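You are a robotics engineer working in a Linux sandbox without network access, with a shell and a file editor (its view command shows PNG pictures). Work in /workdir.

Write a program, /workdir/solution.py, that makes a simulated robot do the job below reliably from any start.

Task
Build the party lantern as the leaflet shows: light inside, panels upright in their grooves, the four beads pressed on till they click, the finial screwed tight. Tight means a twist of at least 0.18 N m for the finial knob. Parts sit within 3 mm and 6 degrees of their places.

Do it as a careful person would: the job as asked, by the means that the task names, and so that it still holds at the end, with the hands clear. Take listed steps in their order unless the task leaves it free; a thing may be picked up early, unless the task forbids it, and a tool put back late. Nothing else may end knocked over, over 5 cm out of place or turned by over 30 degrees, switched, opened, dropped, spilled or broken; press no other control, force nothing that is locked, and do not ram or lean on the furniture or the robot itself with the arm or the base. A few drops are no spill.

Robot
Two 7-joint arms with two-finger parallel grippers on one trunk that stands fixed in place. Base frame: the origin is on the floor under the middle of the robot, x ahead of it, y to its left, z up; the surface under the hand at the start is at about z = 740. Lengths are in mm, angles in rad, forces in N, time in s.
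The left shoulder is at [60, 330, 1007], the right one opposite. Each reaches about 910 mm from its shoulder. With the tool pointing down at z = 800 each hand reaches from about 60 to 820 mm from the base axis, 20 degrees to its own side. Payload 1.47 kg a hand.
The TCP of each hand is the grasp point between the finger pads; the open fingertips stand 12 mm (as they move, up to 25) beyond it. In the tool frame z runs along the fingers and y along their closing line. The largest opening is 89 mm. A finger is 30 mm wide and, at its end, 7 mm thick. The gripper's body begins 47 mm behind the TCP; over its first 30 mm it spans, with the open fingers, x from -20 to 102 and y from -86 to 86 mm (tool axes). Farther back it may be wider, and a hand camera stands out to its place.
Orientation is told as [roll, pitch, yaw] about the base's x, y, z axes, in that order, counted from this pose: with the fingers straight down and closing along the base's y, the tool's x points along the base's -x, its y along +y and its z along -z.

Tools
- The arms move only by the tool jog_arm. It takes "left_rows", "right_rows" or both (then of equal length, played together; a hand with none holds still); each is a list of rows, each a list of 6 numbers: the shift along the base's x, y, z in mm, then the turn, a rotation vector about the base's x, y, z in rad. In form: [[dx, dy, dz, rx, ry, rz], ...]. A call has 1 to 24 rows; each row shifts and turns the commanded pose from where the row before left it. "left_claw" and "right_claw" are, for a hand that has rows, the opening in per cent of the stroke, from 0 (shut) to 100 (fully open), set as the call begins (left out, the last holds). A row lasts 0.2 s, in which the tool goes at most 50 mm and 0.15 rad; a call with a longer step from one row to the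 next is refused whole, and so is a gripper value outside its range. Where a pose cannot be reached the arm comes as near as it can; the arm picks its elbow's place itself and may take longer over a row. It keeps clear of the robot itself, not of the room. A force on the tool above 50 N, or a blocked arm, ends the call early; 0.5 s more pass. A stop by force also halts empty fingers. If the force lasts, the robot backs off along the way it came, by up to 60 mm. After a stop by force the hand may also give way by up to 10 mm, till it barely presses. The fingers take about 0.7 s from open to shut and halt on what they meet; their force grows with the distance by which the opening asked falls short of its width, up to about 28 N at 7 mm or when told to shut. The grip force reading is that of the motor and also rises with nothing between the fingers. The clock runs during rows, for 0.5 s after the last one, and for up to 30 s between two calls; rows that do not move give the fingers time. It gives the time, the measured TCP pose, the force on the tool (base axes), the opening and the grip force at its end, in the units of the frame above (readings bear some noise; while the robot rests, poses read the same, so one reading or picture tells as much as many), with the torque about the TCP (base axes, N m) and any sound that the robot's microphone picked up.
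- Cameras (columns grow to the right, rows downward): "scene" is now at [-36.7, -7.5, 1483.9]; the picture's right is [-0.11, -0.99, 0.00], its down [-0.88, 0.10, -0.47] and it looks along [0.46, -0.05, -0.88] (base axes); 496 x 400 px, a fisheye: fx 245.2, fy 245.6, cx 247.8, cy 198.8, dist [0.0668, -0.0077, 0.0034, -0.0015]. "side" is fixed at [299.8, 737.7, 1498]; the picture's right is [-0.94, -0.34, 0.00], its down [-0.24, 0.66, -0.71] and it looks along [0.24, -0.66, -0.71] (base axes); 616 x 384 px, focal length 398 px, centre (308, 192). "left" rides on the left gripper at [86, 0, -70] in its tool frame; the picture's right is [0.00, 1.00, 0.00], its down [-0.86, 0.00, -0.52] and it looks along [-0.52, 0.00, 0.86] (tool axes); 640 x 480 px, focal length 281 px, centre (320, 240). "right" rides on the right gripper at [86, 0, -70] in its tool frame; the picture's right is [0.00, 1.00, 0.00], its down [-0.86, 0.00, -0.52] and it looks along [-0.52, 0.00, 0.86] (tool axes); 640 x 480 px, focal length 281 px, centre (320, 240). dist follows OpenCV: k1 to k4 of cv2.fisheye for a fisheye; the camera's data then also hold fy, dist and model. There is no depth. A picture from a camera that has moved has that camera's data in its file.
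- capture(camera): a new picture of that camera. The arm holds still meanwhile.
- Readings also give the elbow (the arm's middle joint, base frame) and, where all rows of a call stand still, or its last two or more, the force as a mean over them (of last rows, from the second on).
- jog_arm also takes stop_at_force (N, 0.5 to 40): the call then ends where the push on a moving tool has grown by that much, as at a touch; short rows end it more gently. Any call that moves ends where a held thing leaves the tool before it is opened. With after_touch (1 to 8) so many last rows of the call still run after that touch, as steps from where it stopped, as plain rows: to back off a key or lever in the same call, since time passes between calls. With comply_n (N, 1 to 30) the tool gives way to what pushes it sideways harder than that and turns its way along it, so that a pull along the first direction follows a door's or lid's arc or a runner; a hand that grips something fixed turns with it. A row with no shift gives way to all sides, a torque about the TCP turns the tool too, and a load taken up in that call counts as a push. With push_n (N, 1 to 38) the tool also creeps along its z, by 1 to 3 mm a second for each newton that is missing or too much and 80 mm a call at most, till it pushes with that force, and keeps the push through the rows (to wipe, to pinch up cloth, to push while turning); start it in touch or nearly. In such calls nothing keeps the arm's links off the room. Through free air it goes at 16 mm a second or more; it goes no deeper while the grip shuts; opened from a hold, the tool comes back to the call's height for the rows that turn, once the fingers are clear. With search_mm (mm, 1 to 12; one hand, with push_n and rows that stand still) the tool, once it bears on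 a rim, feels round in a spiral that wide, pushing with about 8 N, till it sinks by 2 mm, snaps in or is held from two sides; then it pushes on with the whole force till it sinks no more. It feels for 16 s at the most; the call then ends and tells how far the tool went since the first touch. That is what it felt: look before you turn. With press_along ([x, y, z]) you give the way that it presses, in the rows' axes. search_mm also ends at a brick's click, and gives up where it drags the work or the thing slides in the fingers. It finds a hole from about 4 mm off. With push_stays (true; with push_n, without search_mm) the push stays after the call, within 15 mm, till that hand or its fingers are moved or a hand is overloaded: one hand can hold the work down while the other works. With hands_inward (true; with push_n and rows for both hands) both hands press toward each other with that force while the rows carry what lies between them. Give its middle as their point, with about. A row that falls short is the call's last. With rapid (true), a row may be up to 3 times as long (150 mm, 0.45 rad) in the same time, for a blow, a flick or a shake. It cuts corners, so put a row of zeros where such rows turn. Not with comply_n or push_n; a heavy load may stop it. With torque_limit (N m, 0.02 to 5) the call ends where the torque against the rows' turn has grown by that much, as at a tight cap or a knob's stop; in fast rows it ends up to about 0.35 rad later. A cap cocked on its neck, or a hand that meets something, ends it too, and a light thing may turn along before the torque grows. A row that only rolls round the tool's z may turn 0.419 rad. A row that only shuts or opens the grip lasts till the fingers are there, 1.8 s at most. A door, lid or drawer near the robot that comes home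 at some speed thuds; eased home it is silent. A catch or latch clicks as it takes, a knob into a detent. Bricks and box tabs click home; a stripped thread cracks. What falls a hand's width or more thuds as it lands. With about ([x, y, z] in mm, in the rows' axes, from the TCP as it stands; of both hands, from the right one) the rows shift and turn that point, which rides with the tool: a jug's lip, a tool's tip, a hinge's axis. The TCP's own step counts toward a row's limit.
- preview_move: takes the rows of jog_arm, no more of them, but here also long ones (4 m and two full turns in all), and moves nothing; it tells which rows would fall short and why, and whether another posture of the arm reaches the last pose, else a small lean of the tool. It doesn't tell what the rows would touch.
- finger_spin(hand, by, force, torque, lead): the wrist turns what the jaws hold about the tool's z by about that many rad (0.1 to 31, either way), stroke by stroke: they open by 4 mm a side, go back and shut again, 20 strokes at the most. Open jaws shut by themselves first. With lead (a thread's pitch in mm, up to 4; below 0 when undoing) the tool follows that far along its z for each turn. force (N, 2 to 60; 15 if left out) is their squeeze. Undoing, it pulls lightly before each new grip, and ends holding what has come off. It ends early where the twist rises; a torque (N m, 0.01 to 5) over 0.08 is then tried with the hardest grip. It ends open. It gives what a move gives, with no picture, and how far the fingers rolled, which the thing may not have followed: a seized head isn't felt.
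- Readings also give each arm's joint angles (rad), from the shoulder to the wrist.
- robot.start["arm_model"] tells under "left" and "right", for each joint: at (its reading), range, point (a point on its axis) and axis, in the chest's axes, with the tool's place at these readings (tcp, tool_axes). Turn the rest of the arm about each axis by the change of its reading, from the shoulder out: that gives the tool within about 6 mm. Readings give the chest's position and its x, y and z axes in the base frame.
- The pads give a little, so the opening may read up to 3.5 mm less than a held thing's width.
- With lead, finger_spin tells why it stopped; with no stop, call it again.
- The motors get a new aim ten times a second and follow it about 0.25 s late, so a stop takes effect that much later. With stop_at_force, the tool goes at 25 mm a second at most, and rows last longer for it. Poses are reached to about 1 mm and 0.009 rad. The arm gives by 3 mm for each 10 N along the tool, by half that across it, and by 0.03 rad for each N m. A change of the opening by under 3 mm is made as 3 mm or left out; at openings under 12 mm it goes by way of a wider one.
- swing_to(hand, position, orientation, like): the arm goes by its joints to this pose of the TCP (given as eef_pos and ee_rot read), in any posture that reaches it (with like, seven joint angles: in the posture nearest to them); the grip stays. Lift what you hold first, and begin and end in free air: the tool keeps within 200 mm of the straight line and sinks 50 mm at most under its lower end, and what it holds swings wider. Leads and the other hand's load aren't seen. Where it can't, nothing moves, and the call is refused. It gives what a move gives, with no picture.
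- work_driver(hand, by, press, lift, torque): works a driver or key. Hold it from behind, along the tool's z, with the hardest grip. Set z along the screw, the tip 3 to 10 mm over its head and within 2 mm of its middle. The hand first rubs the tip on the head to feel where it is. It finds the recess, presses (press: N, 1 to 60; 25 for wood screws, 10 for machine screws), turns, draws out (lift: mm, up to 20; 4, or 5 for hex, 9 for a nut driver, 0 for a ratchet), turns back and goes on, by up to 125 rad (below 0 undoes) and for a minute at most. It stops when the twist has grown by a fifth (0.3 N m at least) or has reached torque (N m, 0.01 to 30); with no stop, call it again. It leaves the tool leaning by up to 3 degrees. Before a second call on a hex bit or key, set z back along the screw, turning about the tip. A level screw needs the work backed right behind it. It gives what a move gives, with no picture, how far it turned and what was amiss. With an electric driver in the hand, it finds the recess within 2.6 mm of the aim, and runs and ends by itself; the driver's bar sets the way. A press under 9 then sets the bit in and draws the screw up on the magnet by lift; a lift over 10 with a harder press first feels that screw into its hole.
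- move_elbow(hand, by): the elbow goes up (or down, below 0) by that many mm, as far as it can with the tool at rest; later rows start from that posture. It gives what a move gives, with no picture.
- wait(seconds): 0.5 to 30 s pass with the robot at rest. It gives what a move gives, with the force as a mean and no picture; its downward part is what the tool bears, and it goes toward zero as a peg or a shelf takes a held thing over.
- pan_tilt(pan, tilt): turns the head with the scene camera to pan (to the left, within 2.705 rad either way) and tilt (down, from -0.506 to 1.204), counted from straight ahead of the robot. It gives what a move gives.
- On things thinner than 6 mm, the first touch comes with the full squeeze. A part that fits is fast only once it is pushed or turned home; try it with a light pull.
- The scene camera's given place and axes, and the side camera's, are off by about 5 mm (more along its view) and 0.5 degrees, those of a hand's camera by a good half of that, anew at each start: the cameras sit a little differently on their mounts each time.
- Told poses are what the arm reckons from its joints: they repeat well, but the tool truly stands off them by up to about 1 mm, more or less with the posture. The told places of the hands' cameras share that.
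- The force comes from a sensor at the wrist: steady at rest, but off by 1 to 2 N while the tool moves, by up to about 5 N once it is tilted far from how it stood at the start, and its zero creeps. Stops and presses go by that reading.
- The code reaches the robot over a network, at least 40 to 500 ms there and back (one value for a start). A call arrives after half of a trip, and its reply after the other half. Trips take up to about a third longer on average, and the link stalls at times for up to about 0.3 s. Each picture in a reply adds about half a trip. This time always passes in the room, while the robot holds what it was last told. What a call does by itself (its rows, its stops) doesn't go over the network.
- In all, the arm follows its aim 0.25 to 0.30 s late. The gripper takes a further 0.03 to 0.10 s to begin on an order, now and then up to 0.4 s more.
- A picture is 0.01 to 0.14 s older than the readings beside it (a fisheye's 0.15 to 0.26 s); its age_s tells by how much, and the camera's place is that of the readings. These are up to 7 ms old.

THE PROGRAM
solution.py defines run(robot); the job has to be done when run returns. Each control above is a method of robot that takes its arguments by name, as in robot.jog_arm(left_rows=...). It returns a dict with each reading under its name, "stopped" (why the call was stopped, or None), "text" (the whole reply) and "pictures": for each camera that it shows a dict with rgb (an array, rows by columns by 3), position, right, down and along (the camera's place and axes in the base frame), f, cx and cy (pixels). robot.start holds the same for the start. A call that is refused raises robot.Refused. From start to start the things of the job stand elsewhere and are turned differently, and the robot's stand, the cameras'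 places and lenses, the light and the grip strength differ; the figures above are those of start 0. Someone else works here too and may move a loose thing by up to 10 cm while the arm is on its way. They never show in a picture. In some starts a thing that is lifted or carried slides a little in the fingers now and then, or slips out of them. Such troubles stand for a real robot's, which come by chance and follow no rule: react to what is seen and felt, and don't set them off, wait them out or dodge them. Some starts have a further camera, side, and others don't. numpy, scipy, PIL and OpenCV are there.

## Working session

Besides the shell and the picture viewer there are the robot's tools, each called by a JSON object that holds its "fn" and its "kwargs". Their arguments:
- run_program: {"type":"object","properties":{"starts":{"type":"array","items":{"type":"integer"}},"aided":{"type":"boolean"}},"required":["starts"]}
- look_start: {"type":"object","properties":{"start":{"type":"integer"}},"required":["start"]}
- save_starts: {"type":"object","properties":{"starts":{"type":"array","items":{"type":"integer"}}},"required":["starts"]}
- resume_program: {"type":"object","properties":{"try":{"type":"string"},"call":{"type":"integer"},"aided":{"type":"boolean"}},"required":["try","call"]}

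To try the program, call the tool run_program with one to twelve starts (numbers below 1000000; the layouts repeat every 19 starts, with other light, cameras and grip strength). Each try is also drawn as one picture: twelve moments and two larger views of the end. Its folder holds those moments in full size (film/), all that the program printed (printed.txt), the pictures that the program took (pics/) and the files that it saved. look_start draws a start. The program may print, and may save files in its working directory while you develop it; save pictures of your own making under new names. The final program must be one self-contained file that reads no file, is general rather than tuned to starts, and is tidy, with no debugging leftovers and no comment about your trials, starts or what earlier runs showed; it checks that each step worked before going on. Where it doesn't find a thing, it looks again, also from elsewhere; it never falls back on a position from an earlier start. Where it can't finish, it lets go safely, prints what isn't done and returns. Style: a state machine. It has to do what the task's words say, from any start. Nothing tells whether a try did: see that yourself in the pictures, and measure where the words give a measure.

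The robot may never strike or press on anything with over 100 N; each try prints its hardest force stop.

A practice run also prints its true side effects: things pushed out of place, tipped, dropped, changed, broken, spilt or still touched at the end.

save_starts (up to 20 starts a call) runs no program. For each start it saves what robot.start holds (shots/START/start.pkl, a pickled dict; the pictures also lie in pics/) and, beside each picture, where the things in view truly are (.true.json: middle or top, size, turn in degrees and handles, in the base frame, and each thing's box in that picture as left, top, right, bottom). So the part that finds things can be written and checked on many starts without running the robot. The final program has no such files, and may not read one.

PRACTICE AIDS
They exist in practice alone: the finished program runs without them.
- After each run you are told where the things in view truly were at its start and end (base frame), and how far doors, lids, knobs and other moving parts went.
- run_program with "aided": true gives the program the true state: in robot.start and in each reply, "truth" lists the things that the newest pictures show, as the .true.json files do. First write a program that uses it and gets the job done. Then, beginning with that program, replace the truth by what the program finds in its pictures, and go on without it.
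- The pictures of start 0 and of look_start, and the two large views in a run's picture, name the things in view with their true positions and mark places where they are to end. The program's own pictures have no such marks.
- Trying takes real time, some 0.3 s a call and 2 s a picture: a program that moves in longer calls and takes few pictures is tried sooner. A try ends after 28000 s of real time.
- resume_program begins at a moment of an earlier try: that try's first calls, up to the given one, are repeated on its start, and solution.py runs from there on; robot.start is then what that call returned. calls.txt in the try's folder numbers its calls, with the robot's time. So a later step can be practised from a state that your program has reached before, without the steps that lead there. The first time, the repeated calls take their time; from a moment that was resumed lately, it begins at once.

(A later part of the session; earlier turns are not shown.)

```bash
cd /workdir; cat src/a_head.py src/b_shape.py src/c_parts.py
```

```text
"""Builds the party lantern in the order of its leaflet.

The hand cameras find the parts: colour marks give a rough pose, and a fit of the part's
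edges gives the exact one.  A state machine (Builder) then takes each part through
choose, approach, grasp, carry, seat, fasten, release and check.

Lengths are in mm and angles in rad.  A pose is a 4x4 matrix; a part's own frame has
its origin in the middle of its foot and z along its axis.
"""
import functools
import heapq
import math
from collections import Counter, namedtuple

import cv2
import numpy as np
from scipy.spatial import ConvexHull
from scipy.spatial.transform import Rotation

# ------------------------------------------------------------------ poses

X, Y, Z = np.eye(3)
DOWN = np.diag([-1.0, 1.0, -1.0])       # the tool's axes with the fingers straight down
QUARTER, HALF, FULL = math.pi / 2, math.pi, 2 * math.pi


def unit(v):
    return np.asarray(v, float) / (np.linalg.norm(v) + 1e-12)


def turn(vector):
    return cv2.Rodrigues(np.asarray(vector, float))[0]


def turn_of(matrix):
    return Rotation.from_matrix(matrix).as_rotvec()


def pose(position=(0, 0, 0), axes=None):
    result = np.eye(4)
    result[:3, 3] = position
    if axes is not None:
        result[:3, :3] = axes
    return result


def inverse(p):
    return pose(-p[:3, :3].T @ p[:3, 3], p[:3, :3].T)


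def apply(p, points):
    return np.asarray(points, float) @ p[:3, :3].T + p[:3, 3]


def shifted(p, shift):
    return pose(p[:3, 3] + shift, p[:3, :3])


def nudged(p, step, axes=np.eye(3)):
    """The pose shifted by step[:3] and turned about its origin by step[3:6], both in axes."""
    return pose(p[:3, 3] + axes @ step[:3], turn(axes @ step[3:6]) @ p[:3, :3])


def step_between(a, b):
    """The shift and the turn, in the base's axes, that take the pose a to b."""
    return np.r_[b[:3, 3] - a[:3, 3], turn_of(b[:3, :3] @ a[:3, :3].T)]


def gap_between(a, b):
    """How far apart two poses are: a distance and an angle."""
    step = step_between(a, b)
    return np.linalg.norm(step[:3]), np.linalg.norm(step[3:])


def raised(p, height):
    return shifted(p, Z * height)


def upright(position, yaw=0.0):
    return pose(position, turn(Z * yaw))


def yaw_of(p):
    return np.arctan2(p[..., 1, 0] - p[..., 0, 1], p[..., 0, 0] + p[..., 1, 1])


def tilt_of(p):
    return math.acos(np.clip(p[2, 2], -1, 1))


def rotation_onto(a, b):
    """The least turn that takes the direction a to b."""
    return unit(np.cross(a, b)) * math.acos(np.clip(unit(a) @ unit(b), -1, 1))


def wrap(angle, period=FULL):
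    return (angle + period / 2) % period - period / 2


def heading(angle):
    return np.array([math.cos(angle), math.sin(angle), 0.0])


def apart(a, b):
    """The level distance of two poses."""
    return float(np.linalg.norm(a[:2, 3] - b[:2, 3]))


def ramp(value, zero, one):
    return np.clip((value - zero) / (one - zero), 0, 1)


# ------------------------------------------------------------------ shapes

TONES = ("red", "green", "gold", "brown", "white", "paper", "dark", "gleam")
CORNERS = ((1, 1), (-1, 1), (-1, -1), (1, -1))


def box(x, y, z):
    return [(i, j, k) for i in x for j in y for k in z]


def square(half, z, centre=(0, 0)):
    return [(centre[0] + i * half, centre[1] + j * half, z) for i, j in CORNERS]


def circle(radius, z, centre=(0, 0), sides=24):
    return [(centre[0] + radius * math.cos(a), centre[1] + radius * math.sin(a), z)
            for a in np.arange(sides) * FULL / sides]


def turned(profile, centre=(0, 0), sides=24):
    return [point for radius, z in profile for point in circle(radius, z, centre, sides)]


def spaced(a, b, spacing):
    count = max(1, round(np.linalg.norm(b - a) / spacing))
    return a + (np.arange(count)[:, None] + 0.5) / count * (b - a)


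class Shape:
    """Convex solids, and sample points on those of their edges that a picture can show."""

    def __init__(self, spacing=2.0):
        self.spacing = spacing
        self.hulls, self.planes, self.tones = [], [], []
        self.edges = np.zeros((0, 14))      # point, tangent, two face normals, tone, is a rim
        self.wire = np.zeros((0, 3))        # points on all edges, for clearances

    def edge(self, a, b, first, second, tone, rim, keep):
        rest = np.r_[unit(b - a), first, second, TONES.index(tone), rim]
        rows = [np.r_[point, rest] for point in spaced(a, b, self.spacing) if keep(point)]
        self.edges = np.vstack([self.edges, *rows])

    def solid(self, points, tone, keep=lambda point: True):
        """Adds the convex hull of the points; keep(point) tells which of its edges show."""
        hull = ConvexHull(np.asarray(points, float))
        self.hulls.append(hull.points[hull.vertices])
        self.planes.append(np.unique(hull.equations.round(5), axis=0))
        self.tones.append(tone)
        wire = [self.wire, self.hulls[-1]]
        for face, others in enumerate(hull.neighbors):
            for corner, other in enumerate(others):
                first, second = hull.equations[face, :3], hull.equations[other, :3]
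                if other > face and first @ second < 0.99999:
                    a, b = hull.points[np.delete(hull.simplices[face], corner)]
                    wire.append(spaced(a, b, 2 * self.spacing))
                    if keep:
                        self.edge(a, b, first, second, tone, False, keep)
        self.wire = np.vstack(wire)
        return self

    def rim(self, loop, face, tone, keep=lambda point: True):
        """Adds the rim of a face: anticlockwise about its normal for a hole, else clockwise."""
        loop = np.asarray(loop, float)
        for a, b in zip(loop, np.roll(loop, -1, axis=0)):
            self.edge(a, b, face, unit(np.cross(face, b - a)), tone, True, keep)
        return self

    def add(self, other, at):
        axes = at[:3, :3]
        self.hulls += [apply(at, hull) for hull in other.hulls]
        for planes in other.planes:
            normals = planes[:, :3] @ axes.T
            self.planes.append(np.c_[normals, planes[:, 3] - normals @ at[:3, 3]])
        self.tones += other.tones
        vectors = (other.edges[:, 3:12].reshape(-1, 3) @ axes.T).reshape(-1, 9)
        self.edges = np.vstack([self.edges, np.c_[apply(at, other.edges[:, :3]), vectors, other.edges[:, 12:]]])
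        self.wire = np.vstack([self.wire, apply(at, other.wire)])
        return self

    def finish(self):
        corners = np.vstack(self.hulls)
        self.corners = corners[ConvexHull(corners).vertices]
        self.low, self.high = corners.min(0), corners.max(0)
        self.middle = (self.low + self.high) / 2
        self.balls = [(h.mean(0), np.linalg.norm(h - h.mean(0), axis=1).max()) for h in self.hulls]
        self.wire = self.wire[np.unique(np.round(self.wire / 2), axis=0, return_index=True)[1]]
        return self

    def hides(self, eye, points):
        """Which of the points lie behind this shape as seen from the eye (own frame)."""
        hidden = np.zeros(len(points), bool)
        rays = points - eye
        squares = (rays * rays).sum(1)
        for planes, (centre, radius) in zip(self.planes, self.balls):
            along = np.clip(rays @ (centre - eye) / squares, 0, 1)
            near = np.linalg.norm(eye + along[:, None] * rays - centre, axis=1) < radius
            near = np.flatnonzero(near & ~hidden)
            if len(near):
                rate = rays[near] @ planes[:, :3].T
                rate[np.abs(rate) < 1e-9] = 1e-9
                hit = -(planes[:, :3] @ eye + planes[:, 3]) / rate
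                enter = np.where(rate < 0, hit, 0).max(1)
                leave = np.where(rate > 0, hit, 1).min(1)
                hidden[near] = enter < leave
        return hidden

    def distance(self, points, limit):
        """How near the points (own frame) come at the least, up to limit; below 0 inside."""
        points = points[((points > self.low - limit) & (points < self.high + limit)).all(1)]
        if not len(points):
            return limit
        return min(limit, min((points @ p[:, :3].T + p[:, 3]).max(1).min() for p in self.planes))


def joined(bodies):
    """One shape made of (shape, pose) pairs."""
    whole = Shape()
    for shape, at in bodies:
        whole.add(shape, at)
    return whole.finish()


def clearance(shape, at, other, there, limit):
    """The room between two shapes, up to limit."""
    to_other = inverse(there) @ at
    corners = apply(to_other, shape.corners)
    if (corners.min(0) > other.high + limit).any() or (corners.max(0) < other.low - limit).any():
        return limit
    return min(other.distance(apply(to_other, shape.wire), limit),
               shape.distance(apply(inverse(to_other), other.wire), limit))


# ------------------------------------------------------------------ the hand

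STROKE = 89.0
MOUNT = pose((86.3, 0, -70.2), turn(Y * -0.5438) @ turn(Z * QUARTER))       # the camera's told pose on the tool


def tip_reach(opening):
    """How far the fingertips stand beyond the TCP."""
    return math.sqrt(55.0 ** 2 - (opening / 2 - 9.0) ** 2) - 30.04


def finger_shape():
    """The finger on the tool's +y side, with the middle of its pad's end at the origin."""
    def slab(half, faces, end, radius, back):
        arc = [(half - radius + radius * math.cos(a), end - radius + radius * math.sin(a))
               for a in np.linspace(0, QUARTER, 4)] + [(half, back)]
        return [(side * x, y, z) for x, z in arc for side in (-1, 1) for y in faces]

    shape = Shape(1.0)
    shape.solid(slab(14.8, (0, 3.7), -0.9, 3, -39), "dark", lambda p: p[2] > -35)
    shape.solid(slab(16, (3.7, 7), 0.4, 4, -40), "dark", lambda p: p[2] > -17)
    shape.solid(box((-8, 8), (7, 12.5), (-40, -9)), "dark", None)
    shape.solid(box((-17, 17), (2, 20), (-58, -41)), "dark", None)
    return shape.finish()


def palm_shape():
    """The gripper's body with its camera and the wrist."""
    shape = Shape(3.0)
    shape.solid(box((-22, 22), (-52, 52), (-47,)) + box((-37, 37), (-52, 52), (-150,)), "white", None)
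    shape.solid(box((-57, -30), (-17, 17), (-125, -80)), "dark", None)
    shape.solid(box((72, 105), (-14, 14), (-100, -78)) + box((90, 96), (-14, 14), (-65,)), "dark", None)
    shape.solid(box((72,), (-8, 8), (-100, -85)) + box((37,), (-8, 8), (-132, -115)), "dark", None)
    shape.solid(turned([(42, -150), (48, -290)], sides=8), "white", None)
    return shape.finish()


FINGER, PALM = finger_shape(), palm_shape()
LINK = Shape(3.0).solid(box((-16, 16), (2, 20), (-44,)) + box((-16, 16), (45,), (-60, -85))
                        + box((-16, 16), (8,), (-85,)), "dark", None).finish()
FOREARM = Shape(8.0).solid(turned([(55, -45), (55, 350)], sides=8), "white", None).finish()


def finger_poses(tool, opening):
    return [tool @ upright((0, side * opening / 2, tip_reach(opening)), QUARTER * (1 - side))
            for side in (1, -1)]


def hand_bodies(tool, opening):
    """The two fingers, then the rest of the hand, as (shape, pose) pairs."""
    fingers = finger_poses(tool, opening)
    return [(shape, at) for shape in (FINGER, LINK) for at in fingers] + [(PALM, tool)]


@functools.lru_cache(maxsize=None)
def hand_shapes(opening):
    """The fingers as one shape and the rest of the hand as another, in the tool's frame."""
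    bodies = hand_bodies(np.eye(4), opening)
    return joined(bodies[:2]), joined(bodies[2:])


# ------------------------------------------------------------------ the kit

TABLE, MAT = 740.0, 749.0               # levels
PLATE, ROD_TOP = 20.0, 146.0            # heights in the lantern's base
RODS = [(55.0 * i, 55.0 * j) for i, j in CORNERS]


def base_shape():
    shape = Shape(3.0).solid(square(75, 0) + square(75, PLATE), "brown", None)
    shape.rim(square(75, PLATE)[::-1], Z, "brown")
    for rod in RODS:
        shape.solid(turned([(2.5, PLATE), (2.5, ROD_TOP - 2), (1.2, ROD_TOP)], rod, 12), "gold",
                    lambda p: p[2] > PLATE + 5)
        shape.rim(square(10.3, PLATE, rod), Z, "brown")
    return shape.solid(turned([(23.9, PLATE), (23.9, PLATE + 5.6)]), "gold").finish()


def light_shape():
    shape = Shape(2.0).solid(turned([(19, 0), (19, 28), (18.3, 28.7), (16.5, 29)]), "white")
    shape.rim(circle(16.1, 29), Z, "white")
    flame = turned([(3.3, 32.3), (4.1, 34.8), (3.5, 39.3), (0.6, 46.3)], sides=12)
    return shape.solid(flame, "gold", lambda p: p[2] > 32.8).finish()


def post_shape():
    shape = Shape(2.0).solid(square(6, 0) + square(6, 110), "red", None)
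    for i, j in CORNERS:
        shape.solid(box((2.7 * i, 10 * i), (2.7 * j, 10 * j), (0, 110)), "red",
                    lambda p: abs(p[:2]).max() > 6.5 and 0 < p[2] < 110)
    quarter = np.array([(10, 10), (10, 2.7), (6, 2.7), (6, -2.7), (10, -2.7)], float)
    outline = np.vstack([quarter @ turn(Z * k * QUARTER)[:2, :2] for k in range(4)])
    shape.rim(np.c_[outline, np.full(20, 110)], Z, "gleam").rim(circle(3.05, 110, sides=12), Z, "gleam")
    for k in range(4):
        side = upright((0, 0, 0), k * QUARTER)
        for left in (-10, 2.7):
            face = apply(side, [(10, left, 0), (10, left, 110), (10, left + 7.3, 110), (10, left + 7.3, 0)])
            shape.rim(face, side[:3, 0], "red", lambda p: p[2] < 0.1)
    return shape.rim(np.c_[outline[::-1], np.zeros(20)], -Z, "gleam").finish()


def panel_shape():
    shape = Shape(1.0).solid(box((-48, 48), (-2, 2), (0, 101)), "gold", lambda p: p[2] < 101 or abs(p[0]) < 48)
    top = [(48 * i, 2 * j, 101) for i, j in CORNERS[::-1]]
    return shape.rim(top, Z, "gleam", lambda p: abs(p[0]) > 47.9).finish()


def frame_shape():
    shape = Shape(3.0)
    for side in (1, -1):
        shape.solid(box((35.3 * side, 72 * side), (-72, 72), (0, 12)), "brown", None)
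        shape.solid(box((-35.3, 35.3), (35.3 * side, 72 * side), (0, 12)), "brown", None)
    shape.rim(square(71.9, 12)[::-1], Z, "brown").rim(square(35.3, 12), Z, "brown")
    for rod in RODS:
        shape.rim(circle(3.5, 12, rod, 12), Z, "brown")
    return shape.finish()


def bead_shape():
    return Shape(1.5).solid(turned([(9, 0), (9, 15), (6.4, 18.6), (2.5, 20.8)]), "gold").finish()


def large_roof_shape():
    shape = Shape(2.5)
    shape.solid(square(66, 33) + square(66, 36.6) + square(38, 45), "green", None)
    shape.solid(square(38, 45) + square(18, 56), "green", None)
    shape.rim(square(66, 36.6)[::-1], Z, "green", lambda p: abs(p[:2]).min() < 62)
    shape.solid(square(18, 56) + square(18, 76), "red", lambda p: p[2] > 59)
    shape.solid(square(5, 76) + square(5, 90) + square(3, 96), "red", lambda p: 77 < p[2] < 95.9)
    shape.solid(turned([(2.5, 96), (2.5, 109), (1.8, 110)], sides=12), "gold", lambda p: p[2] > 97)
    shape.solid(square(32, 0) + square(39.5, 7.5) + square(39.5, 33), "red", None)
    return shape.finish()


def small_roof_shape():
    shape = Shape(2.0).solid(square(40, 0) + square(40, 2.7) + square(11, 12), "green", None)
    shape.rim(square(40, 2.7)[::-1], Z, "green", lambda p: abs(p[:2]).min() < 36)
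    shape.solid(square(11, 12) + square(11, 26), "red", lambda p: p[2] > 15)
    return shape.rim(square(5.5, 26), Z, "red").finish()


def finial_shape():
    shape = Shape(1.5)
    shape.solid(turned([(10.4, 0), (12.9, 3.2), (12.9, 13.4), (9.6, 16.7), (6.3, 19)]), "gold", lambda p: p[2] < 18.9)
    shape.solid(turned([(6.3, 19), (8.3, 23.9), (5.7, 30.1), (0.6, 35)]), "gold", lambda p: p[2] > 19.1)
    return shape.finish()


def marks(tone, points, weight=1.0):
    """Points at which a thing shows the tone or, with a weight below 0, doesn't."""
    return [(*point, TONES.index(tone), weight) for point in points]


def border(half, z, along):
    """Points on the sides of a square."""
    return [p for t in along for p in ((half, t, z), (-half, t, z), (t, half, z), (t, -half, z))]


def column(heights, x=0.0, y=0.0):
    return [(x, y, z) for z in heights]


def lying(radius, middle, axis=Y):
    """The pose of a part that lies on its side."""
    return pose(Z * radius, turn(axis * QUARTER)) @ pose(-Z * middle)


class Kind:
    """A sort of thing.

    period is the turn about its axis after which it looks the same (0 if it is round).
    Its marks within core of the middle show however it is turned.  rests are the poses
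    in which it can stand or lie, each with the headings that differ.
    """

    def __init__(self, name, shape, period, core, signs, count=1, side=None, headings=None):
        self.name, self.shape, self.period, self.core, self.count = name, shape, period, core, count
        self.marks = np.array(signs, float)
        if headings is None:
            headings = np.arange(0, period or 0.1, QUARTER / 12)
        self.rests = [(np.eye(4), headings)]
        if side is not None:
            self.rests.append((side, np.arange(0, FULL, FULL / (48 if period else 12))))

    def ways_to_lie(self, middle):
        """Poses with its middle at this point: upright, and on its side, level or slanting."""
        turns = [turn(Z * yaw) @ turn(Y * tilt) for tilt in (1.15, QUARTER, 2.0) for yaw in np.arange(16) * FULL / 16]
        return [pose(middle, axes) @ pose(-self.shape.middle) for axes in [np.eye(3), *turns]]

    def twins(self, at):
        """The poses that look the same as this one."""
        if not self.period and tilt_of(at) > 0.1:
            at = self.nearest(at, pose(axes=turn(rotation_onto(Z, at[:3, 2]))
                                       @ turn(Z * math.atan2(at[1, 2], at[0, 2]))))
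        return [at @ upright((0, 0, 0), yaw) for yaw in np.arange(0, FULL - 0.01, self.period or FULL / 24)]

    def nearest(self, at, like):
        """Of the poses that look the same as at, the one that is turned most like the other."""
        yaw = yaw_of(inverse(at) @ like)
        return at @ upright((0, 0, 0), yaw - wrap(yaw, self.period) if self.period else yaw)


BASE = Kind("base", base_shape(), QUARTER, 70,
            marks("brown", circle(66, PLATE, sides=8) + border(69, PLATE, (-68, -35, 35)))
            + marks("gold", circle(23, 25, sides=6) + [(*rod, z) for rod in RODS for z in (60, 100, 138)])
            + marks("brown", border(86, PLATE, (-60, 0, 60)), -0.4))
LIGHT = Kind("light", light_shape(), 0, 15,
             marks("white", circle(14, 28, sides=8) + circle(12, 16, sides=4)) + marks("gold", column((36, 39)), 2)
             + marks("white", circle(32, 22, sides=8), -1), side=lying(19, 15))
POST = Kind("post", post_shape(), QUARTER, 10,
            marks("red", column((6, 25, 45, 55, 65, 85)) + square(7, 109) + square(7, 4))
            + marks("red", circle(20, 108, sides=8), -0.5), count=4, side=lying(10, 55))
PANEL = Kind("panel", panel_shape(), HALF, 5,
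             marks("gold", [(x, 0, 99) for x in range(-44, 45, 11)] + column((40, 60, 80), 45)
                   + column((40, 60, 80), -45)) + marks("gold", [(-58, 0, 99), (58, 0, 99)], -1), count=4)
FRAME = Kind("top frame", frame_shape(), QUARTER, 62,
             marks("brown", circle(61, 12, sides=8) + border(67, 12, (-66, -35, 35)) + border(41, 12, (-40, 0)))
             + marks("brown", border(82, 12, (-60, 0, 60)) + square(20, 12), -0.7))
BEAD = Kind("bead", bead_shape(), 0, 12,
            marks("gold", circle(6, 11, sides=6) + column((4, 17))) + marks("gold", circle(19, 10, sides=10), -0.7),
            count=4, side=lying(9, 10))
LARGE_ROOF = Kind("large roof", large_roof_shape(), QUARTER, 60,
                  marks("green", border(59, 38, (-45, 0, 45)) + border(42, 44, (0,))) + marks("red", square(11, 75))
                  + marks("green", border(76, 36, (-55, 0, 55)), -0.7))
SMALL_ROOF = Kind("small roof", small_roof_shape(), QUARTER, 36,
                  marks("green", border(33, 4, (-22, 0, 22))) + marks("red", square(7, 24))
                  + marks("green", border(50, 3, (-32, 0, 32)), -0.7))
FINIAL = Kind("finial", finial_shape(), 0, 12,
              marks("gold", circle(10, 8, sides=6) + column((3, 14, 22, 26, 29)))
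              + marks("gold", circle(24, 8, sides=10), -0.5), side=lying(12.9, 8))
KNOBS = (BEAD, FINIAL)      # these two may be taken for each other

# The posts stand on a row of pins on the mat and the panels in a row of racks beside them.
# The mat's frame has its origin under the first pin.
MAT_MIDDLE, MAT_HALF, MAT_CORNER = np.array([90.0, -155.0]), np.array([159.5, 379.0]), 18.0
STORED = ([(POST, upright((60.0 * k, 0, 0))) for k in range(4)]
          + [(PANEL, upright((60.0 * k, 130, 0), QUARTER)) for k in range(4)])
HOLDERS = {POST: Shape().solid(square(2, 0) + square(2, 26), "dark", None).finish(),
           PANEL: Shape().solid(box((-49, 49), (-11, 11), (0, 19)), "dark", None).finish()}
STORE = Kind("rows of posts and panels", joined((kind.shape, at) for kind, at in STORED), FULL, 10,
             [(*apply(at, mark[:3]), *mark[3:]) for kind, at in STORED for mark in kind.marks],
             headings=np.arange(-0.6, 0.61, 0.025))
LEAFLET = Kind("leaflet", Shape(5.0).solid(box((-8, 180), (-220, 220), (0,)) + box((-8,), (-220, 220), (15,))
                                           + box((152, 180), (-220, 220), (272,)), "paper", None).finish(), FULL, 30,
               marks("paper", [(x, y, 10 + 1.56 * x) for x in (4, 20, 50) for y in np.linspace(-195, 195, 9)])
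               + marks("paper", [(-16, y, 0) for y in np.linspace(-195, 195, 14)]
                       + [(x, y, 10 + 1.56 * x) for x in (4, 20) for y in (-235, 235)], -1),
               headings=np.arange(-0.6, 0.61, 0.04))


# The steps of the leaflet, each with the part's place in the base's frame, and for each
# kind the heights above its place at which it passes a rim; the first has to be met exactly.
Step = namedtuple("Step", "kind place")
FRAME_FOOT, ROOF_FOOT = 122.0, 126.5
STEPS = ([Step(LIGHT, upright(Z * PLATE))]
         + [Step(POST, upright((*rod, FRAME_FOOT - 110))) for rod in RODS]
         + [Step(PANEL, upright(55 * heading(k * QUARTER) + Z * PLATE, (k + 1) * QUARTER)) for k in range(4)]
         + [Step(FRAME, upright(Z * FRAME_FOOT))]
         + [Step(BEAD, upright((*rod, FRAME_FOOT + 12.7))) for rod in RODS]
         + [Step(LARGE_ROOF, upright(Z * ROOF_FOOT)), Step(SMALL_ROOF, upright(Z * (ROOF_FOOT + 76))),
            Step(FINIAL, upright(Z * (ROOF_FOOT + 102)))])
RIMS = {LIGHT: (5.6,), POST: (134, 8), PANEL: (102, 126), FRAME: (24,), BEAD: (11, 6), LARGE_ROOF: (7.5,),
        SMALL_ROOF: (34, 20, 14), FINIAL: (8,)}

# How a part is taken: the fingers close along its y to this width, on the point touch,
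# which lies bite behind their tips and may be moved along x by one of slides.
Grip = namedtuple("Grip", "width touch bite slides")
GRIPS = {LIGHT: Grip(38, (0, 0, 20), 11, (0,)),
         POST: Grip(20, (0, 0, 94), 16, (0,)),
         PANEL: Grip(4, (0, 0, 86), 18, (0, -20, 20)),
         FRAME: Grip(36.7, (0, -53.65, 7), 6, (0,)),
         BEAD: Grip(18, (0, 0, 9.5), 7, (0,)),
         LARGE_ROOF: Grip(36, (0, 0, 68), 9, (0,)),
         SMALL_ROOF: Grip(22, (0, 0, 21), 6.5, (0,)),
         FINIAL: Grip(25.8, (0, 0, 10), 7.5, (0,))}
```

```bash
cd /workdir; cat src/d_picture.py src/e_arm.py
```

```text
# ------------------------------------------------------------------ pictures

def tones_of(rgb):
    """How well each colour fits each of TONES, from 0 to 1, along a new first axis."""
    red, green, blue = (rgb[..., k] + 6.0 for k in range(3))
    a, b = np.log(red / green), np.log(green / blue)
    pale = ramp(a + b, 0.56, 0.4) * ramp(a, -0.15, -0.05)
    return np.stack([
        ramp(a, 0.6, 0.9) * ramp(a - b, 0.2, 0.5),
        ramp(a, 0.0, -0.3),
        ramp(b, 0.62, 0.92) * ramp(a, 0.85, 0.62),
        ramp(a - b, 0.04, 0.2) * ramp(a, 1.0, 0.75) * ramp(a, 0.15, 0.28) * ramp(green, 150, 120),
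        pale * ramp(green, 85, 125),
        pale * ramp(green, 40, 60) * ramp(green, 235, 210),
        ramp(red, 125, 85) * ramp(np.abs(a) + np.abs(b), 0.6, 0.35),
        np.ones_like(a)])       # a gleaming face mirrors any colour


class Picture:
    """A hand camera's picture with the tool's pose and the fingers' opening at that moment."""

    def __init__(self, shot, tool, mount, opening):
        self.rgb = np.asarray(shot["rgb"], np.float32)
        self.focal = float(shot["f"])
        self.centre = np.array([shot["cx"], shot["cy"]], float) - 0.5
        self.size = np.array(self.rgb.shape[1::-1])
        self.tool, self.mount, self.opening = tool, mount, opening
        self._tones = None

    @property
    def camera(self):
        return self.tool @ self.mount

    @property
    def tones(self):
        """The maps of TONES, each widened by a pixel."""
        if self._tones is None:
            maps = tones_of(cv2.GaussianBlur(self.rgb, (0, 0), 0.9))
            self._tones = np.array([cv2.dilate(m, np.ones((3, 3))) for m in maps], np.float16)
        return self._tones

    def pixels(self, local):
        """The pixels of points given in the camera's frame."""
        return self.centre + self.focal * local[..., :2] / np.maximum(local[..., 2:], 1.0)

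    def shows(self, pixels, margin=3):
        return ((pixels >= margin) & (pixels <= self.size - 1 - margin)).all(-1)

    def hand(self):
        """The parts of the hand that are in the camera's view."""
        return hand_bodies(self.tool, self.opening)[:4]


def visible_edges(picture, shape, at, others):
    """The edge samples of the shape that the picture should show, with pixels and outward normals."""
    to_camera = inverse(picture.camera) @ at
    eye = inverse(to_camera)[:3, 3]
    edges = shape.edges
    view = eye - edges[:, :3]
    view /= np.linalg.norm(view, axis=1, keepdims=True)
    first, second = (view * edges[:, 6:9]).sum(1), (view * edges[:, 9:12]).sum(1)
    rim = edges[:, 13] > 0
    edges = edges[np.where(rim, first > 0.15, first * second < 0)]
    rim = edges[:, 13:] > 0
    local = apply(to_camera, edges[:, :3])
    pixels = picture.pixels(local)
    outward = np.where(rim, edges[:, 9:12], edges[:, 6:9] + edges[:, 9:12])
    tangents = picture.pixels(apply(to_camera, edges[:, :3] + 0.1 * edges[:, 3:6])) - pixels
    lengths = np.linalg.norm(tangents, axis=1)
    normals = tangents[:, ::-1] * (1, -1) / (lengths[:, None] + 1e-9)
    side = picture.pixels(apply(to_camera, edges[:, :3] + 0.1 * outward)) - pixels
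    normals *= np.sign((normals * side).sum(1))[:, None]
    good = picture.shows(pixels) & (local[:, 2] > 20) & (lengths * local[:, 2] > 0.02 * picture.focal)
    lifted = edges[:, :3] + 0.3 * np.where(rim, edges[:, 6:9], outward)
    good[good] = ~shape.hides(eye, lifted[good])
    for other, there in others:
        if good.any():
            to_other = inverse(there) @ at
            good[good] = ~other.hides(apply(to_other, eye), apply(to_other, edges[good, :3]))
    chosen = np.flatnonzero(good)
    cells = np.round(pixels[chosen] / 2).astype(int) @ (1, 4096)
    chosen = chosen[np.unique(cells, return_index=True)[1]]
    return edges[chosen], pixels[chosen], normals[chosen]


def edge_profiles(picture, edges, pixels, normals, reach):
    """Steps along each edge's normal, with the colour's slope there and how clear an edge it is (0 to 1)."""
    steps = np.arange(-reach - 3, reach + 3.1, 0.5)
    profile = 0
    for side in (-1.0, 0.0, 1.0):
        spots = (pixels[:, None] + steps[None, :, None] * normals[:, None]
                 + side * (normals[:, ::-1] * (1, -1))[:, None]).astype(np.float32)
        profile = profile + cv2.remap(picture.rgb, spots[..., 0], spots[..., 1], cv2.INTER_LINEAR,
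                                      borderMode=cv2.BORDER_REPLICATE) / 3
    tone = tones_of(profile)[edges[:, 12].astype(int), np.arange(len(edges))]

    def mean(values, shifts):
        return sum(values[:, 5 + k:len(steps) - 5 + k] for k in shifts) / len(shifts)

    inside, outside = mean(tone, (-2, -3, -4, -5)), mean(tone, (2, 3, 4, 5))
    before, after = mean(profile, (-1, -2)), mean(profile, (1, 2))
    slope = np.linalg.norm((after - before) * (0.55, 0.75, 0.37), axis=2)
    contrast = np.linalg.norm(np.log((after + 12) / (before + 12)), axis=2)
    clear = (0.15 + 0.85 * inside) * contrast / (contrast + 0.25) * (0.55 + 0.45 * (inside - outside))
    peak = np.zeros_like(slope, bool)
    peak[:, 1:-1] = (slope[:, 1:-1] >= slope[:, :-2]) & (slope[:, 1:-1] > slope[:, 2:])
    return steps[5:-5], slope, clear * peak


def find_edges(picture, edges, pixels, normals, reach):
    """Seeks each edge along its normal; gives how far off it lies and how clear it is."""
    places, slope, clear = edge_profiles(picture, edges, pixels, normals, reach)
    rows = np.arange(len(edges))
    best = (clear * np.exp(-0.5 * (places / reach) ** 2)).argmax(1).clip(1, len(places) - 2)
    left, top, right = (slope[rows, best + k] for k in (-1, 0, 1))
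    fine = 0.25 * (left - right) / np.minimum(left - 2 * top + right, -1e-6)
    return places[best] + fine.clip(-0.25, 0.25), clear[rows, best]


def level_scores(picture, shape, at, others, poses):
    """For each of many poses near at, how well the edges that run across the picture show there."""
    edges, pixels, normals = visible_edges(picture, shape, at, others)
    level = np.flatnonzero(np.abs(normals[:, 1]) > 0.8)
    if len(level) < 4:
        return np.zeros(len(poses))
    edges, pixels, normals = (item[level[::len(level) // 30 + 1]] for item in (edges, pixels, normals))
    places, _, clear = edge_profiles(picture, edges, pixels, normals, 110)
    clear = cv2.dilate(np.float32(ramp(clear, 0.02, 0.2)), np.ones((1, 5)))
    views = inverse(picture.camera) @ poses
    local = np.einsum("nij,mj->nmi", views[:, :3, :3], edges[:, :3]) + views[:, None, :3, 3]
    steps = 2 * (((picture.pixels(local) - pixels) * normals).sum(2) - places[0])
    return clear[np.arange(len(edges)), steps.round().astype(int).clip(0, len(places) - 1)].mean(1)


class Match:
    """The edges of one shape as they were found in one picture."""

    def __init__(self, picture, shape, at, others, reach):
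        edges, pixels, self.normals = visible_edges(picture, shape, at, others)
        self.picture, self.points = picture, edges[:, :3]
        self.off, clear = np.zeros((2, 0))
        if len(edges):
            self.off, clear = find_edges(picture, edges, pixels, self.normals, reach)
        self.found = pixels + self.off[:, None] * self.normals
        self.weights = ramp(clear, 0.04, 0.3)

    def misses(self, to_camera):
        return ((self.picture.pixels(apply(to_camera, self.points)) - self.found) * self.normals).sum(1)


def solve(misses, weights, start, spread, scale, rounds=3):
    """Robust least squares for parameters that are expected within spread of zero."""
    values = np.array(start, float)
    probes = np.diag(np.minimum(spread, 1.0) * 1e-3)
    for _ in range(rounds):
        now = misses(values)
        slopes = np.array([(misses(values + p) - now) / p.sum() for p in probes]).T * spread
        firm = weights / (1 + (now / scale) ** 2)
        normal = slopes.T @ (slopes * firm[:, None]) + np.eye(len(values))
        values = values - spread * np.linalg.solve(normal, slopes.T @ (firm * now) + values / spread)
    return values


def support_of(misses, weights):
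    """The share of the edge samples that were found where they belong."""
    return float((ramp(np.abs(misses), 1.4, 0.5) * ramp(weights, 0, 0.3)).sum() / (len(misses) + 3))


class Fit:
    """A shape's pose fitted to pictures.

    spread tells how far each of its three shifts and three turns (in axes, about its
    middle) may be from the guess; others are the bodies that may hide it.
    """

    def __init__(self, shape, guess, pictures, spread, others=(), axes=np.eye(3), reaches=(8, 5, 3, 2)):
        spread = np.r_[spread, 0.2]         # the last: how much too large things look, in pixels
        values = np.zeros(7)
        start, back = guess @ pose(shape.middle), pose(-shape.middle)
        views = [inverse(picture.camera) for picture in pictures]

        def placed(v):
            return nudged(start, v, axes) @ back

        def misses(v):
            at = placed(v)
            return np.concatenate([m.misses(view @ at) for m, view in zip(matches, views)]) + v[6]

        for reach in reaches:
            matches = [Match(p, shape, placed(values), [*others, *p.hand()], reach) for p in pictures]
            weights = np.concatenate([m.weights for m in matches])
            values = solve(misses, weights, values, spread, 0.3 * reach)
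        self.pose, self.count = placed(values), len(weights)
        self.support = support_of(misses(values), weights)
        level = np.concatenate([np.abs(m.normals[:, 1]) > 0.6 for m in matches])
        self.level_support = support_of(misses(values)[level], 0.3 * weights[level])   # clear edges across the picture


def calibrate(pictures, base):
    """Fits the camera's mount to the open fingers and to views of the base from several sides.

    The pictures get the new mount.  Gives the base's pose and the least support of any picture.
    """
    told = pictures[0].mount
    spread = np.array([4, 4, 6, 0.008, 0.008, 0.008, 6, 6, 0.7, 0.001, 0.001, 0.05, 0.2])
    values = np.zeros(len(spread))
    sights = [(picture, BASE.shape, None) for picture in pictures]
    sights += [(picture, FINGER, at) for picture in pictures for at in finger_poses(picture.tool, picture.opening)]

    def adopt(v):
        for picture in pictures:
            picture.mount = nudged(told, v, told[:3, :3])
        return [nudged(base, v[6:]) if at is None else at for _, _, at in sights]

    def misses(v):
        return [m.misses(inverse(m.picture.camera) @ at) + v[12] for m, at in zip(matches, adopt(v))]

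    for used, reaches in ((sights[:len(pictures)], (18, 14, 10, 6, 4)), (sights, (9, 7, 5, 4, 3, 2, 2))):
        for reach in reaches:
            matches = [Match(picture, shape, at, [] if shape is FINGER else picture.hand(), reach)
                       for (picture, shape, _), at in zip(used, adopt(values))]
            weights = np.concatenate([m.weights for m in matches])
            values = solve(lambda v: np.concatenate(misses(v)), weights, values, spread, 0.3 * reach, 2)
    supports = [support_of(miss, m.weights) for miss, m in zip(misses(values), matches)]
    return nudged(base, values[6:]), min(supports[:len(pictures)] + [np.mean(supports[len(pictures):])])


def outlines(picture, to_camera, shape):
    """The outline in the picture, the depth and the tone of each of the shape's solids."""
    solids = [(apply(to_camera, hull), tone) for hull, tone in zip(shape.hulls, shape.tones)]
    return [(cv2.convexHull(picture.pixels(local).round().astype(np.int32)), float(local[:, 2].mean()), tone)
            for local, tone in solids if local[:, 2].min() > 5]


class Evidence:
    """What pictures say for a kind of thing at a place, leaving out what known bodies explain."""

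    def __init__(self, pictures, bodies):
        self.views = [(p, inverse(p.camera), *self.cover(p, [*bodies, *p.hand()])) for p in pictures]

    @staticmethod
    def cover(picture, bodies):
        """For each pixel, the depth and the tone of the nearest known solid."""
        depth = np.full(picture.rgb.shape[:2], np.inf, np.float32)
        tones = np.full(picture.rgb.shape[:2], -1, np.int16)
        to_camera = inverse(picture.camera)
        solids = [solid for shape, at in bodies for solid in outlines(picture, to_camera @ at, shape)]
        for outline, distance, tone in sorted(solids, key=lambda solid: -solid[1]):
            for layer, value in ((depth, distance), (tones, TONES.index(tone))):
                cv2.fillConvexPoly(layer, outline, value)
                cv2.polylines(layer, [outline], True, value, 3)
        return depth, tones

    def scores(self, signs, spots):
        """For each spot, how well the marks show around it (up to 1), and in how many views."""
        tones, weights = signs[:, 3].astype(int), signs[:, 4]
        shown, seen = np.zeros((2, len(spots), len(signs)), np.float32)
        for picture, to_camera, depth, covering in self.views:
            local = apply(to_camera, spots)[:, None] + signs[:, :3] @ to_camera[:3, :3].T
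            pixels = picture.pixels(local)
            valid = picture.shows(pixels) & (local[..., 2] > 30) & (local[..., 2] < 620)
            u, v = np.moveaxis((pixels * valid[..., None]).round().astype(int), -1, 0)
            valid &= (depth[v, u] > local[..., 2]) & (covering[v, u] != tones)
            shown += picture.tones[tones, v, u] * valid
            seen += valid
        own, foreign = np.maximum(weights, 0), np.minimum(weights, 0)
        score = shown @ own / (seen @ own + 0.15 * own.sum())
        score += shown @ foreign / (seen @ (weights < 0) + 1)
        return score, seen @ own / own.sum()

    def score(self, kind, at):
        signs = np.c_[kind.marks[:, :3] @ at[:3, :3].T, kind.marks[:, 3:]]
        score, views = self.scores(signs, at[None, :3, 3])
        return float(score[0]), float(views[0])

    def search(self, kind, spots, least=0.4, most=6):
        """Rough poses of the kind resting on some of the spots, the likeliest first."""
        found = []
        for rest, headings in kind.rests:
            signs = np.c_[apply(rest, kind.marks[:, :3]), kind.marks[:, 3:]]
            core = self.scores(signs[(signs[:, 4] > 0) & (np.hypot(*signs[:, :2].T) <= kind.core)], spots)[0]
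            likely = spots[np.argsort(-core)[:min(1500, int((core > 0.3).sum()))]]
            table = np.array([self.scores(np.c_[signs[:, :3] @ turn(Z * yaw).T, signs[:, 3:]], likely)[0]
                              for yaw in headings])
            found += [(table[k, i], upright(likely[i], headings[k]) @ rest, likely[i])
                      for i, k in enumerate(table.argmax(0)) if table[k, i] > least]
        best = []
        for score, at, spot in sorted(found, key=lambda item: -item[0]):
            if len(best) < most and all(np.linalg.norm(spot - other) > 14 for _, other in best):
                best.append((at, spot))
        return [at for at, _ in best]


class Patches:
    """The patch of gold around a point in each picture, leaving out what known bodies explain."""

    def __init__(self, evidence, point):
        self.views, gold = [], TONES.index("gold")
        for picture, to_camera, depth, covering in evidence.views:
            local = apply(to_camera, point)
            centre, reach = picture.pixels(local), 44 * picture.focal / max(local[2], 30)
            if 30 < local[2] < 480 and picture.shows(centre, reach / 2):
                low = np.maximum(centre - reach, 0).astype(np.int32)
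                crop = np.s_[low[1]:int(centre[1] + reach), low[0]:int(centre[0] + reach)]
                free = (depth[crop] > local[2]) & (covering[crop] != gold)
                labels = cv2.connectedComponents(np.uint8((picture.tones[gold][crop] > 0.5) & free))[1]
                near = np.hypot(*(np.indices(free.shape).T - (centre - low)[::-1]).T) < reach / 5
                patch = np.isin(labels, labels[near & (labels > 0)])
                if patch.any():
                    self.views.append((picture, to_camera, low, free, patch))

    def compare(self, shape, at):
        """How alike the shape's outlines and the patches are (0 to 1), and the shift that centres it on them."""
        likeness, slopes, misses = [], [np.diag([0.05, 0.05, 0.3])], [np.zeros(3)]
        for picture, to_camera, low, free, patch in self.views:
            drawn = np.zeros(free.shape, np.uint8)
            for outline, _, _ in outlines(picture, to_camera @ at, shape):
                cv2.fillConvexPoly(drawn, outline - low, 1)
            drawn = (drawn > 0) & free
            likeness.append((drawn & patch).sum() / (drawn | patch).sum())
            if drawn.any():
                local = apply(to_camera @ at, shape.middle)
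                miss = (np.argwhere(patch).mean(0) - np.argwhere(drawn).mean(0))[::-1] * local[2] / picture.focal
                firm = likeness[-1] + 0.1
                slopes.append(firm * (to_camera[:2, :3] - np.outer(local[:2] / local[2], to_camera[2, :3])))
                misses.append(firm * miss)
        return np.mean(likeness or [0.0]), np.linalg.lstsq(np.vstack(slopes), np.concatenate(misses), rcond=None)[0]

    def centred(self, shape, at):
        for _ in range(2):
            at = shifted(at, self.compare(shape, at)[1])
        return at


# ------------------------------------------------------------------ the arms

class Trouble(Exception):
    """Something did not go as planned."""


def camera_of(shot):
    left, _, right = np.linalg.svd(np.c_[shot["right"], shot["down"], shot["along"]])
    return pose(shot["position"], left @ right)


def lean_of(tool):
    """The turn that takes straight down to the tool's z."""
    return rotation_onto(-Z, tool[:3, 2])


class Arm:
    """One arm with its gripper and camera.  tool is the measured pose and aim the commanded one."""

    WRIST, OFFSET, UPPER, LOWER = 247.0, 76.0, 298.0, 351.0     # lengths of its links
    FOLDED, SPAN = 145.0, 644.0                                 # from the shoulder to the forearm's end
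    EASY = (0.05, -0.72, -0.44, 2.23, -0.28, 1.58)              # its joints when parked, but for the last
    PACE, SPIN = 45.0, 0.14                                     # the longest row
    GRAIN = np.array([0.55] * 3 + [0.006] * 3)                  # how nearly a pose can be reached

    def __init__(self, robot, side):
        self.robot, self.side, self.sign = robot, side, 1 if side == "left" else -1
        self.shoulder = np.array([60.0, 330.0 * self.sign, 1007.0])
        self.load, self.clicked = [], False     # load: the held shape, with its pose in the tool's frame
        self.mount = MOUNT
        told = camera_of(robot.start["pictures"][side]) @ inverse(MOUNT)
        self.offset = told[:3, 3] - robot.start[f"{side}_eef_pos"]      # from the readings to the camera's places
        self.read(robot.start)
        self.aim = self.tool

    def read(self, reply):
        axes = Rotation.from_euler("xyz", reply[f"{self.side}_ee_rot"]).as_matrix() @ DOWN
        self.tool = pose(reply[f"{self.side}_eef_pos"] + self.offset, axes)
        self.opening = float(reply[f"{self.side}_opening"])
        self.force = np.array(reply[f"{self.side}_wrist_force"], float)
        self.torque = np.array(reply[f"{self.side}_ft_torque"], float)
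        first, *_, last = self.sign * np.array(reply[f"{self.side}_joint angles"])
        self.twist = last + wrap(self.twist_of(self.tool) - last)
        self.wound = abs(first + self.bearing(self.tool)) > 1.6     # the shoulder creeps round from move to move
        self.stopped, self.text = reply.get("stopped"), reply.get("text", "")
        self.listen(reply)

    def listen(self, reply):
        self.clicked |= any(sound in str(reply.get("heard")) for sound in ("snap", "click"))

    def picture(self, shot):
        return Picture(shot, camera_of(shot) @ inverse(MOUNT), self.mount, self.opening)

    def look(self):
        reply = self.robot.capture(camera=self.side)
        picture = self.picture(reply["pictures"][self.side])
        self.listen(reply)
        self.offset = self.offset + 0.2 * np.clip(picture.tool[:3, 3] - self.tool[:3, 3], -0.5, 0.5)
        self.tool = picture.tool
        return picture

    # ---- what the arm can reach

    def pivot(self, tool):
        """Where the forearm ends, counted from the shoulder."""
        axis = tool[:3, 2]
        wrist = tool[:3, 3] - self.WRIST * axis - self.shoulder
        return wrist - self.OFFSET * unit(wrist - (wrist @ axis) * axis)

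    def span(self, tool):
        return float(np.linalg.norm(self.pivot(tool)))

    def forearm(self, tool):
        """The forearm's pose, with the elbow up."""
        pivot = self.pivot(tool)
        span = np.linalg.norm(pivot)
        bend = math.acos(np.clip((span ** 2 + self.LOWER ** 2 - self.UPPER ** 2) / (2 * span * self.LOWER), -1, 1))
        along = turn(unit(np.cross(-pivot, Z)) * bend) @ -pivot
        return pose(self.shoulder + pivot, turn(rotation_onto(Z, along)))

    def bearing(self, tool):
        x, y, _ = tool[:3, 3] - self.WRIST * tool[:3, 2] - self.shoulder
        return math.atan2(y, x)

    def twist_of(self, tool):
        """The roll of the wrist, 0 with the camera away from the shoulder; it ends short of a half turn."""
        return wrap(yaw_of(tool[:3, :3] @ DOWN) - self.bearing(tool) - HALF)

    def posed(self, position, twist, lean=np.zeros(3)):
        yaw = twist + HALF + self.bearing(pose(position, turn(lean) @ DOWN))
        return pose(position, turn(lean) @ turn(Z * yaw) @ DOWN)

    def parking(self):
        """A pose out of the way."""
        return self.posed(np.array([300.0, 500.0 * self.sign, 1090.0]), np.clip(self.twist, -2, 2))

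    def within_reach(self, tool):
        """The pose, drawn in toward the shoulder as far as need be."""
        for _ in range(100):
            if self.span(tool) <= self.SPAN:
                break
            tool = shifted(tool, -4 * heading(self.bearing(tool)))
        return tool

    def strain(self, tool):
        """How awkward a pose is; infinite if it is out of reach."""
        span, twist = self.span(tool), self.twist_of(tool)
        if not self.FOLDED < span <= self.SPAN:
            return math.inf
        return float(2 * ramp(span, 590, self.SPAN) ** 2 + 2 * ramp(span, 220, 100) + 4 * ramp(abs(twist), 2.0, 3.0)
                     + 0.15 * abs(twist - self.twist) + 3 * np.linalg.norm(lean_of(tool))
                     + 8 * ramp(-self.sign * tool[1, 3], 80, 480))

    def sweep(self, start, goal, twist, count=None):
        """Poses from start, where the wrist has this twist, to goal, without rolling through its stop."""
        first = np.r_[start[:3, 3], twist + wrap(self.twist_of(start) - twist), lean_of(start)]
        change = np.r_[goal[:3, 3], self.twist_of(goal), lean_of(goal)] - first
        if count is None:
            roll = change[3] + wrap(self.bearing(goal) - self.bearing(start))
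            angle = np.linalg.norm(np.r_[roll, change[4:]])
            count = math.ceil(max(np.linalg.norm(change[:3]) / self.PACE, angle / self.SPIN, 0.9) * 1.1)
        return [self.posed(v[:3], v[3], v[4:]) for v in first + np.arange(1, count + 1)[:, None] / count * change]

    def can_follow(self, way):
        rows = [step_between(a, b).tolist() for a, b in zip([self.aim, *way], way)]
        return "fall short" not in self.robot.preview_move(**{f"{self.side}_rows": rows})["text"]

    # ---- moving

    def jog(self, rows, opening=None, **options):
        if opening is not None:
            options[f"{self.side}_claw"] = min(100.0, 100.0 * opening / STROKE)
        self.read(self.robot.jog_arm(**{f"{self.side}_rows": [list(map(float, row)) for row in rows]}, **options))
        for row in rows:
            self.aim = nudged(self.aim, row)
        off = step_between(self.aim, self.tool)
        self.aim = nudged(self.aim, off * (np.abs(off) > 3 * self.GRAIN))
        if self.stopped or "push_n" in options:
            self.aim = self.tool

    def follow(self, way, opening=None, **options):
        """Takes the tool through the poses; a repeated pose is a pause.  Gives whether it was stopped."""
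        rows = []
        for a, b in zip([self.aim, *way], way):
            step = step_between(a, b)
            count = math.ceil(max(np.linalg.norm(step[:3]) / 49, np.linalg.norm(step[3:]) / 0.148, 0.9))
            rows += [step / count] * count
        for first in range(0, len(rows), 24):
            self.jog(rows[first:first + 24], opening, **options)
            if self.stopped:
                return True
        return False

    def move(self, way, opening=None):
        """Follows a way through free air and makes sure of its last pose."""
        for part in (way, way[-1:]):
            if self.follow(part, opening):
                raise Trouble(f"the {self.side} arm was stopped: {self.stopped}")
            distance, angle = gap_between(self.tool, way[-1])
            if distance < 2.5 and angle < 0.02:
                return
        if distance > 6 or angle > 0.06:
            raise Trouble(f"the {self.side} arm fell short of its pose")

    def swing_to_parking(self):
        """Goes to the parking pose by the joints, which undoes what they have crept."""
        goal = self.parking()
        self.read(self.robot.swing_to(hand=self.side, position=goal[:3, 3].tolist(),
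                                      orientation=[0.0, 0.0, float(yaw_of(goal[:3, :3] @ DOWN))],
                                      like=[*self.EASY, float(self.sign * self.twist_of(goal) + 0.33)]))
        self.aim = self.tool

    def rise(self, opening=None):
        """Lifts the hand off the work."""
        goal = self.within_reach(raised(self.aim, 55))
        self.follow([raised(self.aim, 15), goal], opening)
        if gap_between(self.tool, goal)[0] > 4:         # a push leaves the aim deeper than the tool
            self.follow([goal])

    def settle(self, held, goal, slack):
        """Trims the tool's pose till the held part is at the goal."""
        for _ in range(4):
            error = step_between(self.tool @ held, goal)
            error *= np.abs(error) > self.GRAIN * (1, 1, 3, 1, 1, 1) * slack
            if not error.any():
                return
            self.follow([nudged(self.aim @ held, error) @ inverse(held)])

    def lower(self, depth, force, careful=()):
        """Goes straight down till it touches, slowly at the end and around the careful depths."""
        depths, done = [], 0.0
        while done < depth:
            ahead = min(d - done for d in (*careful, depth) if d + 4 > done)
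            done = min(depth, done + np.clip(ahead - 6, 2, 40))
            depths.append(done)
        return self.follow([raised(self.aim, -d) for d in depths], stop_at_force=force)

    def creep(self, depth, force):
        """Goes straight down till it touches, so slowly that it hardly presses harder than that."""
        return self.follow([raised(self.aim, -d) for d in np.arange(1, max(depth, 1) + 1)], stop_at_force=force)

    def press(self, force, seconds, **options):
        """Pushes straight down with this force."""
        self.jog(np.zeros((round(seconds / 0.2), 6)), push_n=force, press_along=[0, 0, -1], **options)

    def set_fingers(self, opening):
        self.jog(np.zeros((1, 6)), opening)

    def spin(self, angle, **options):
        self.read(self.robot.finger_spin(hand=self.side, by=angle, **options))
        self.aim = self.tool
```

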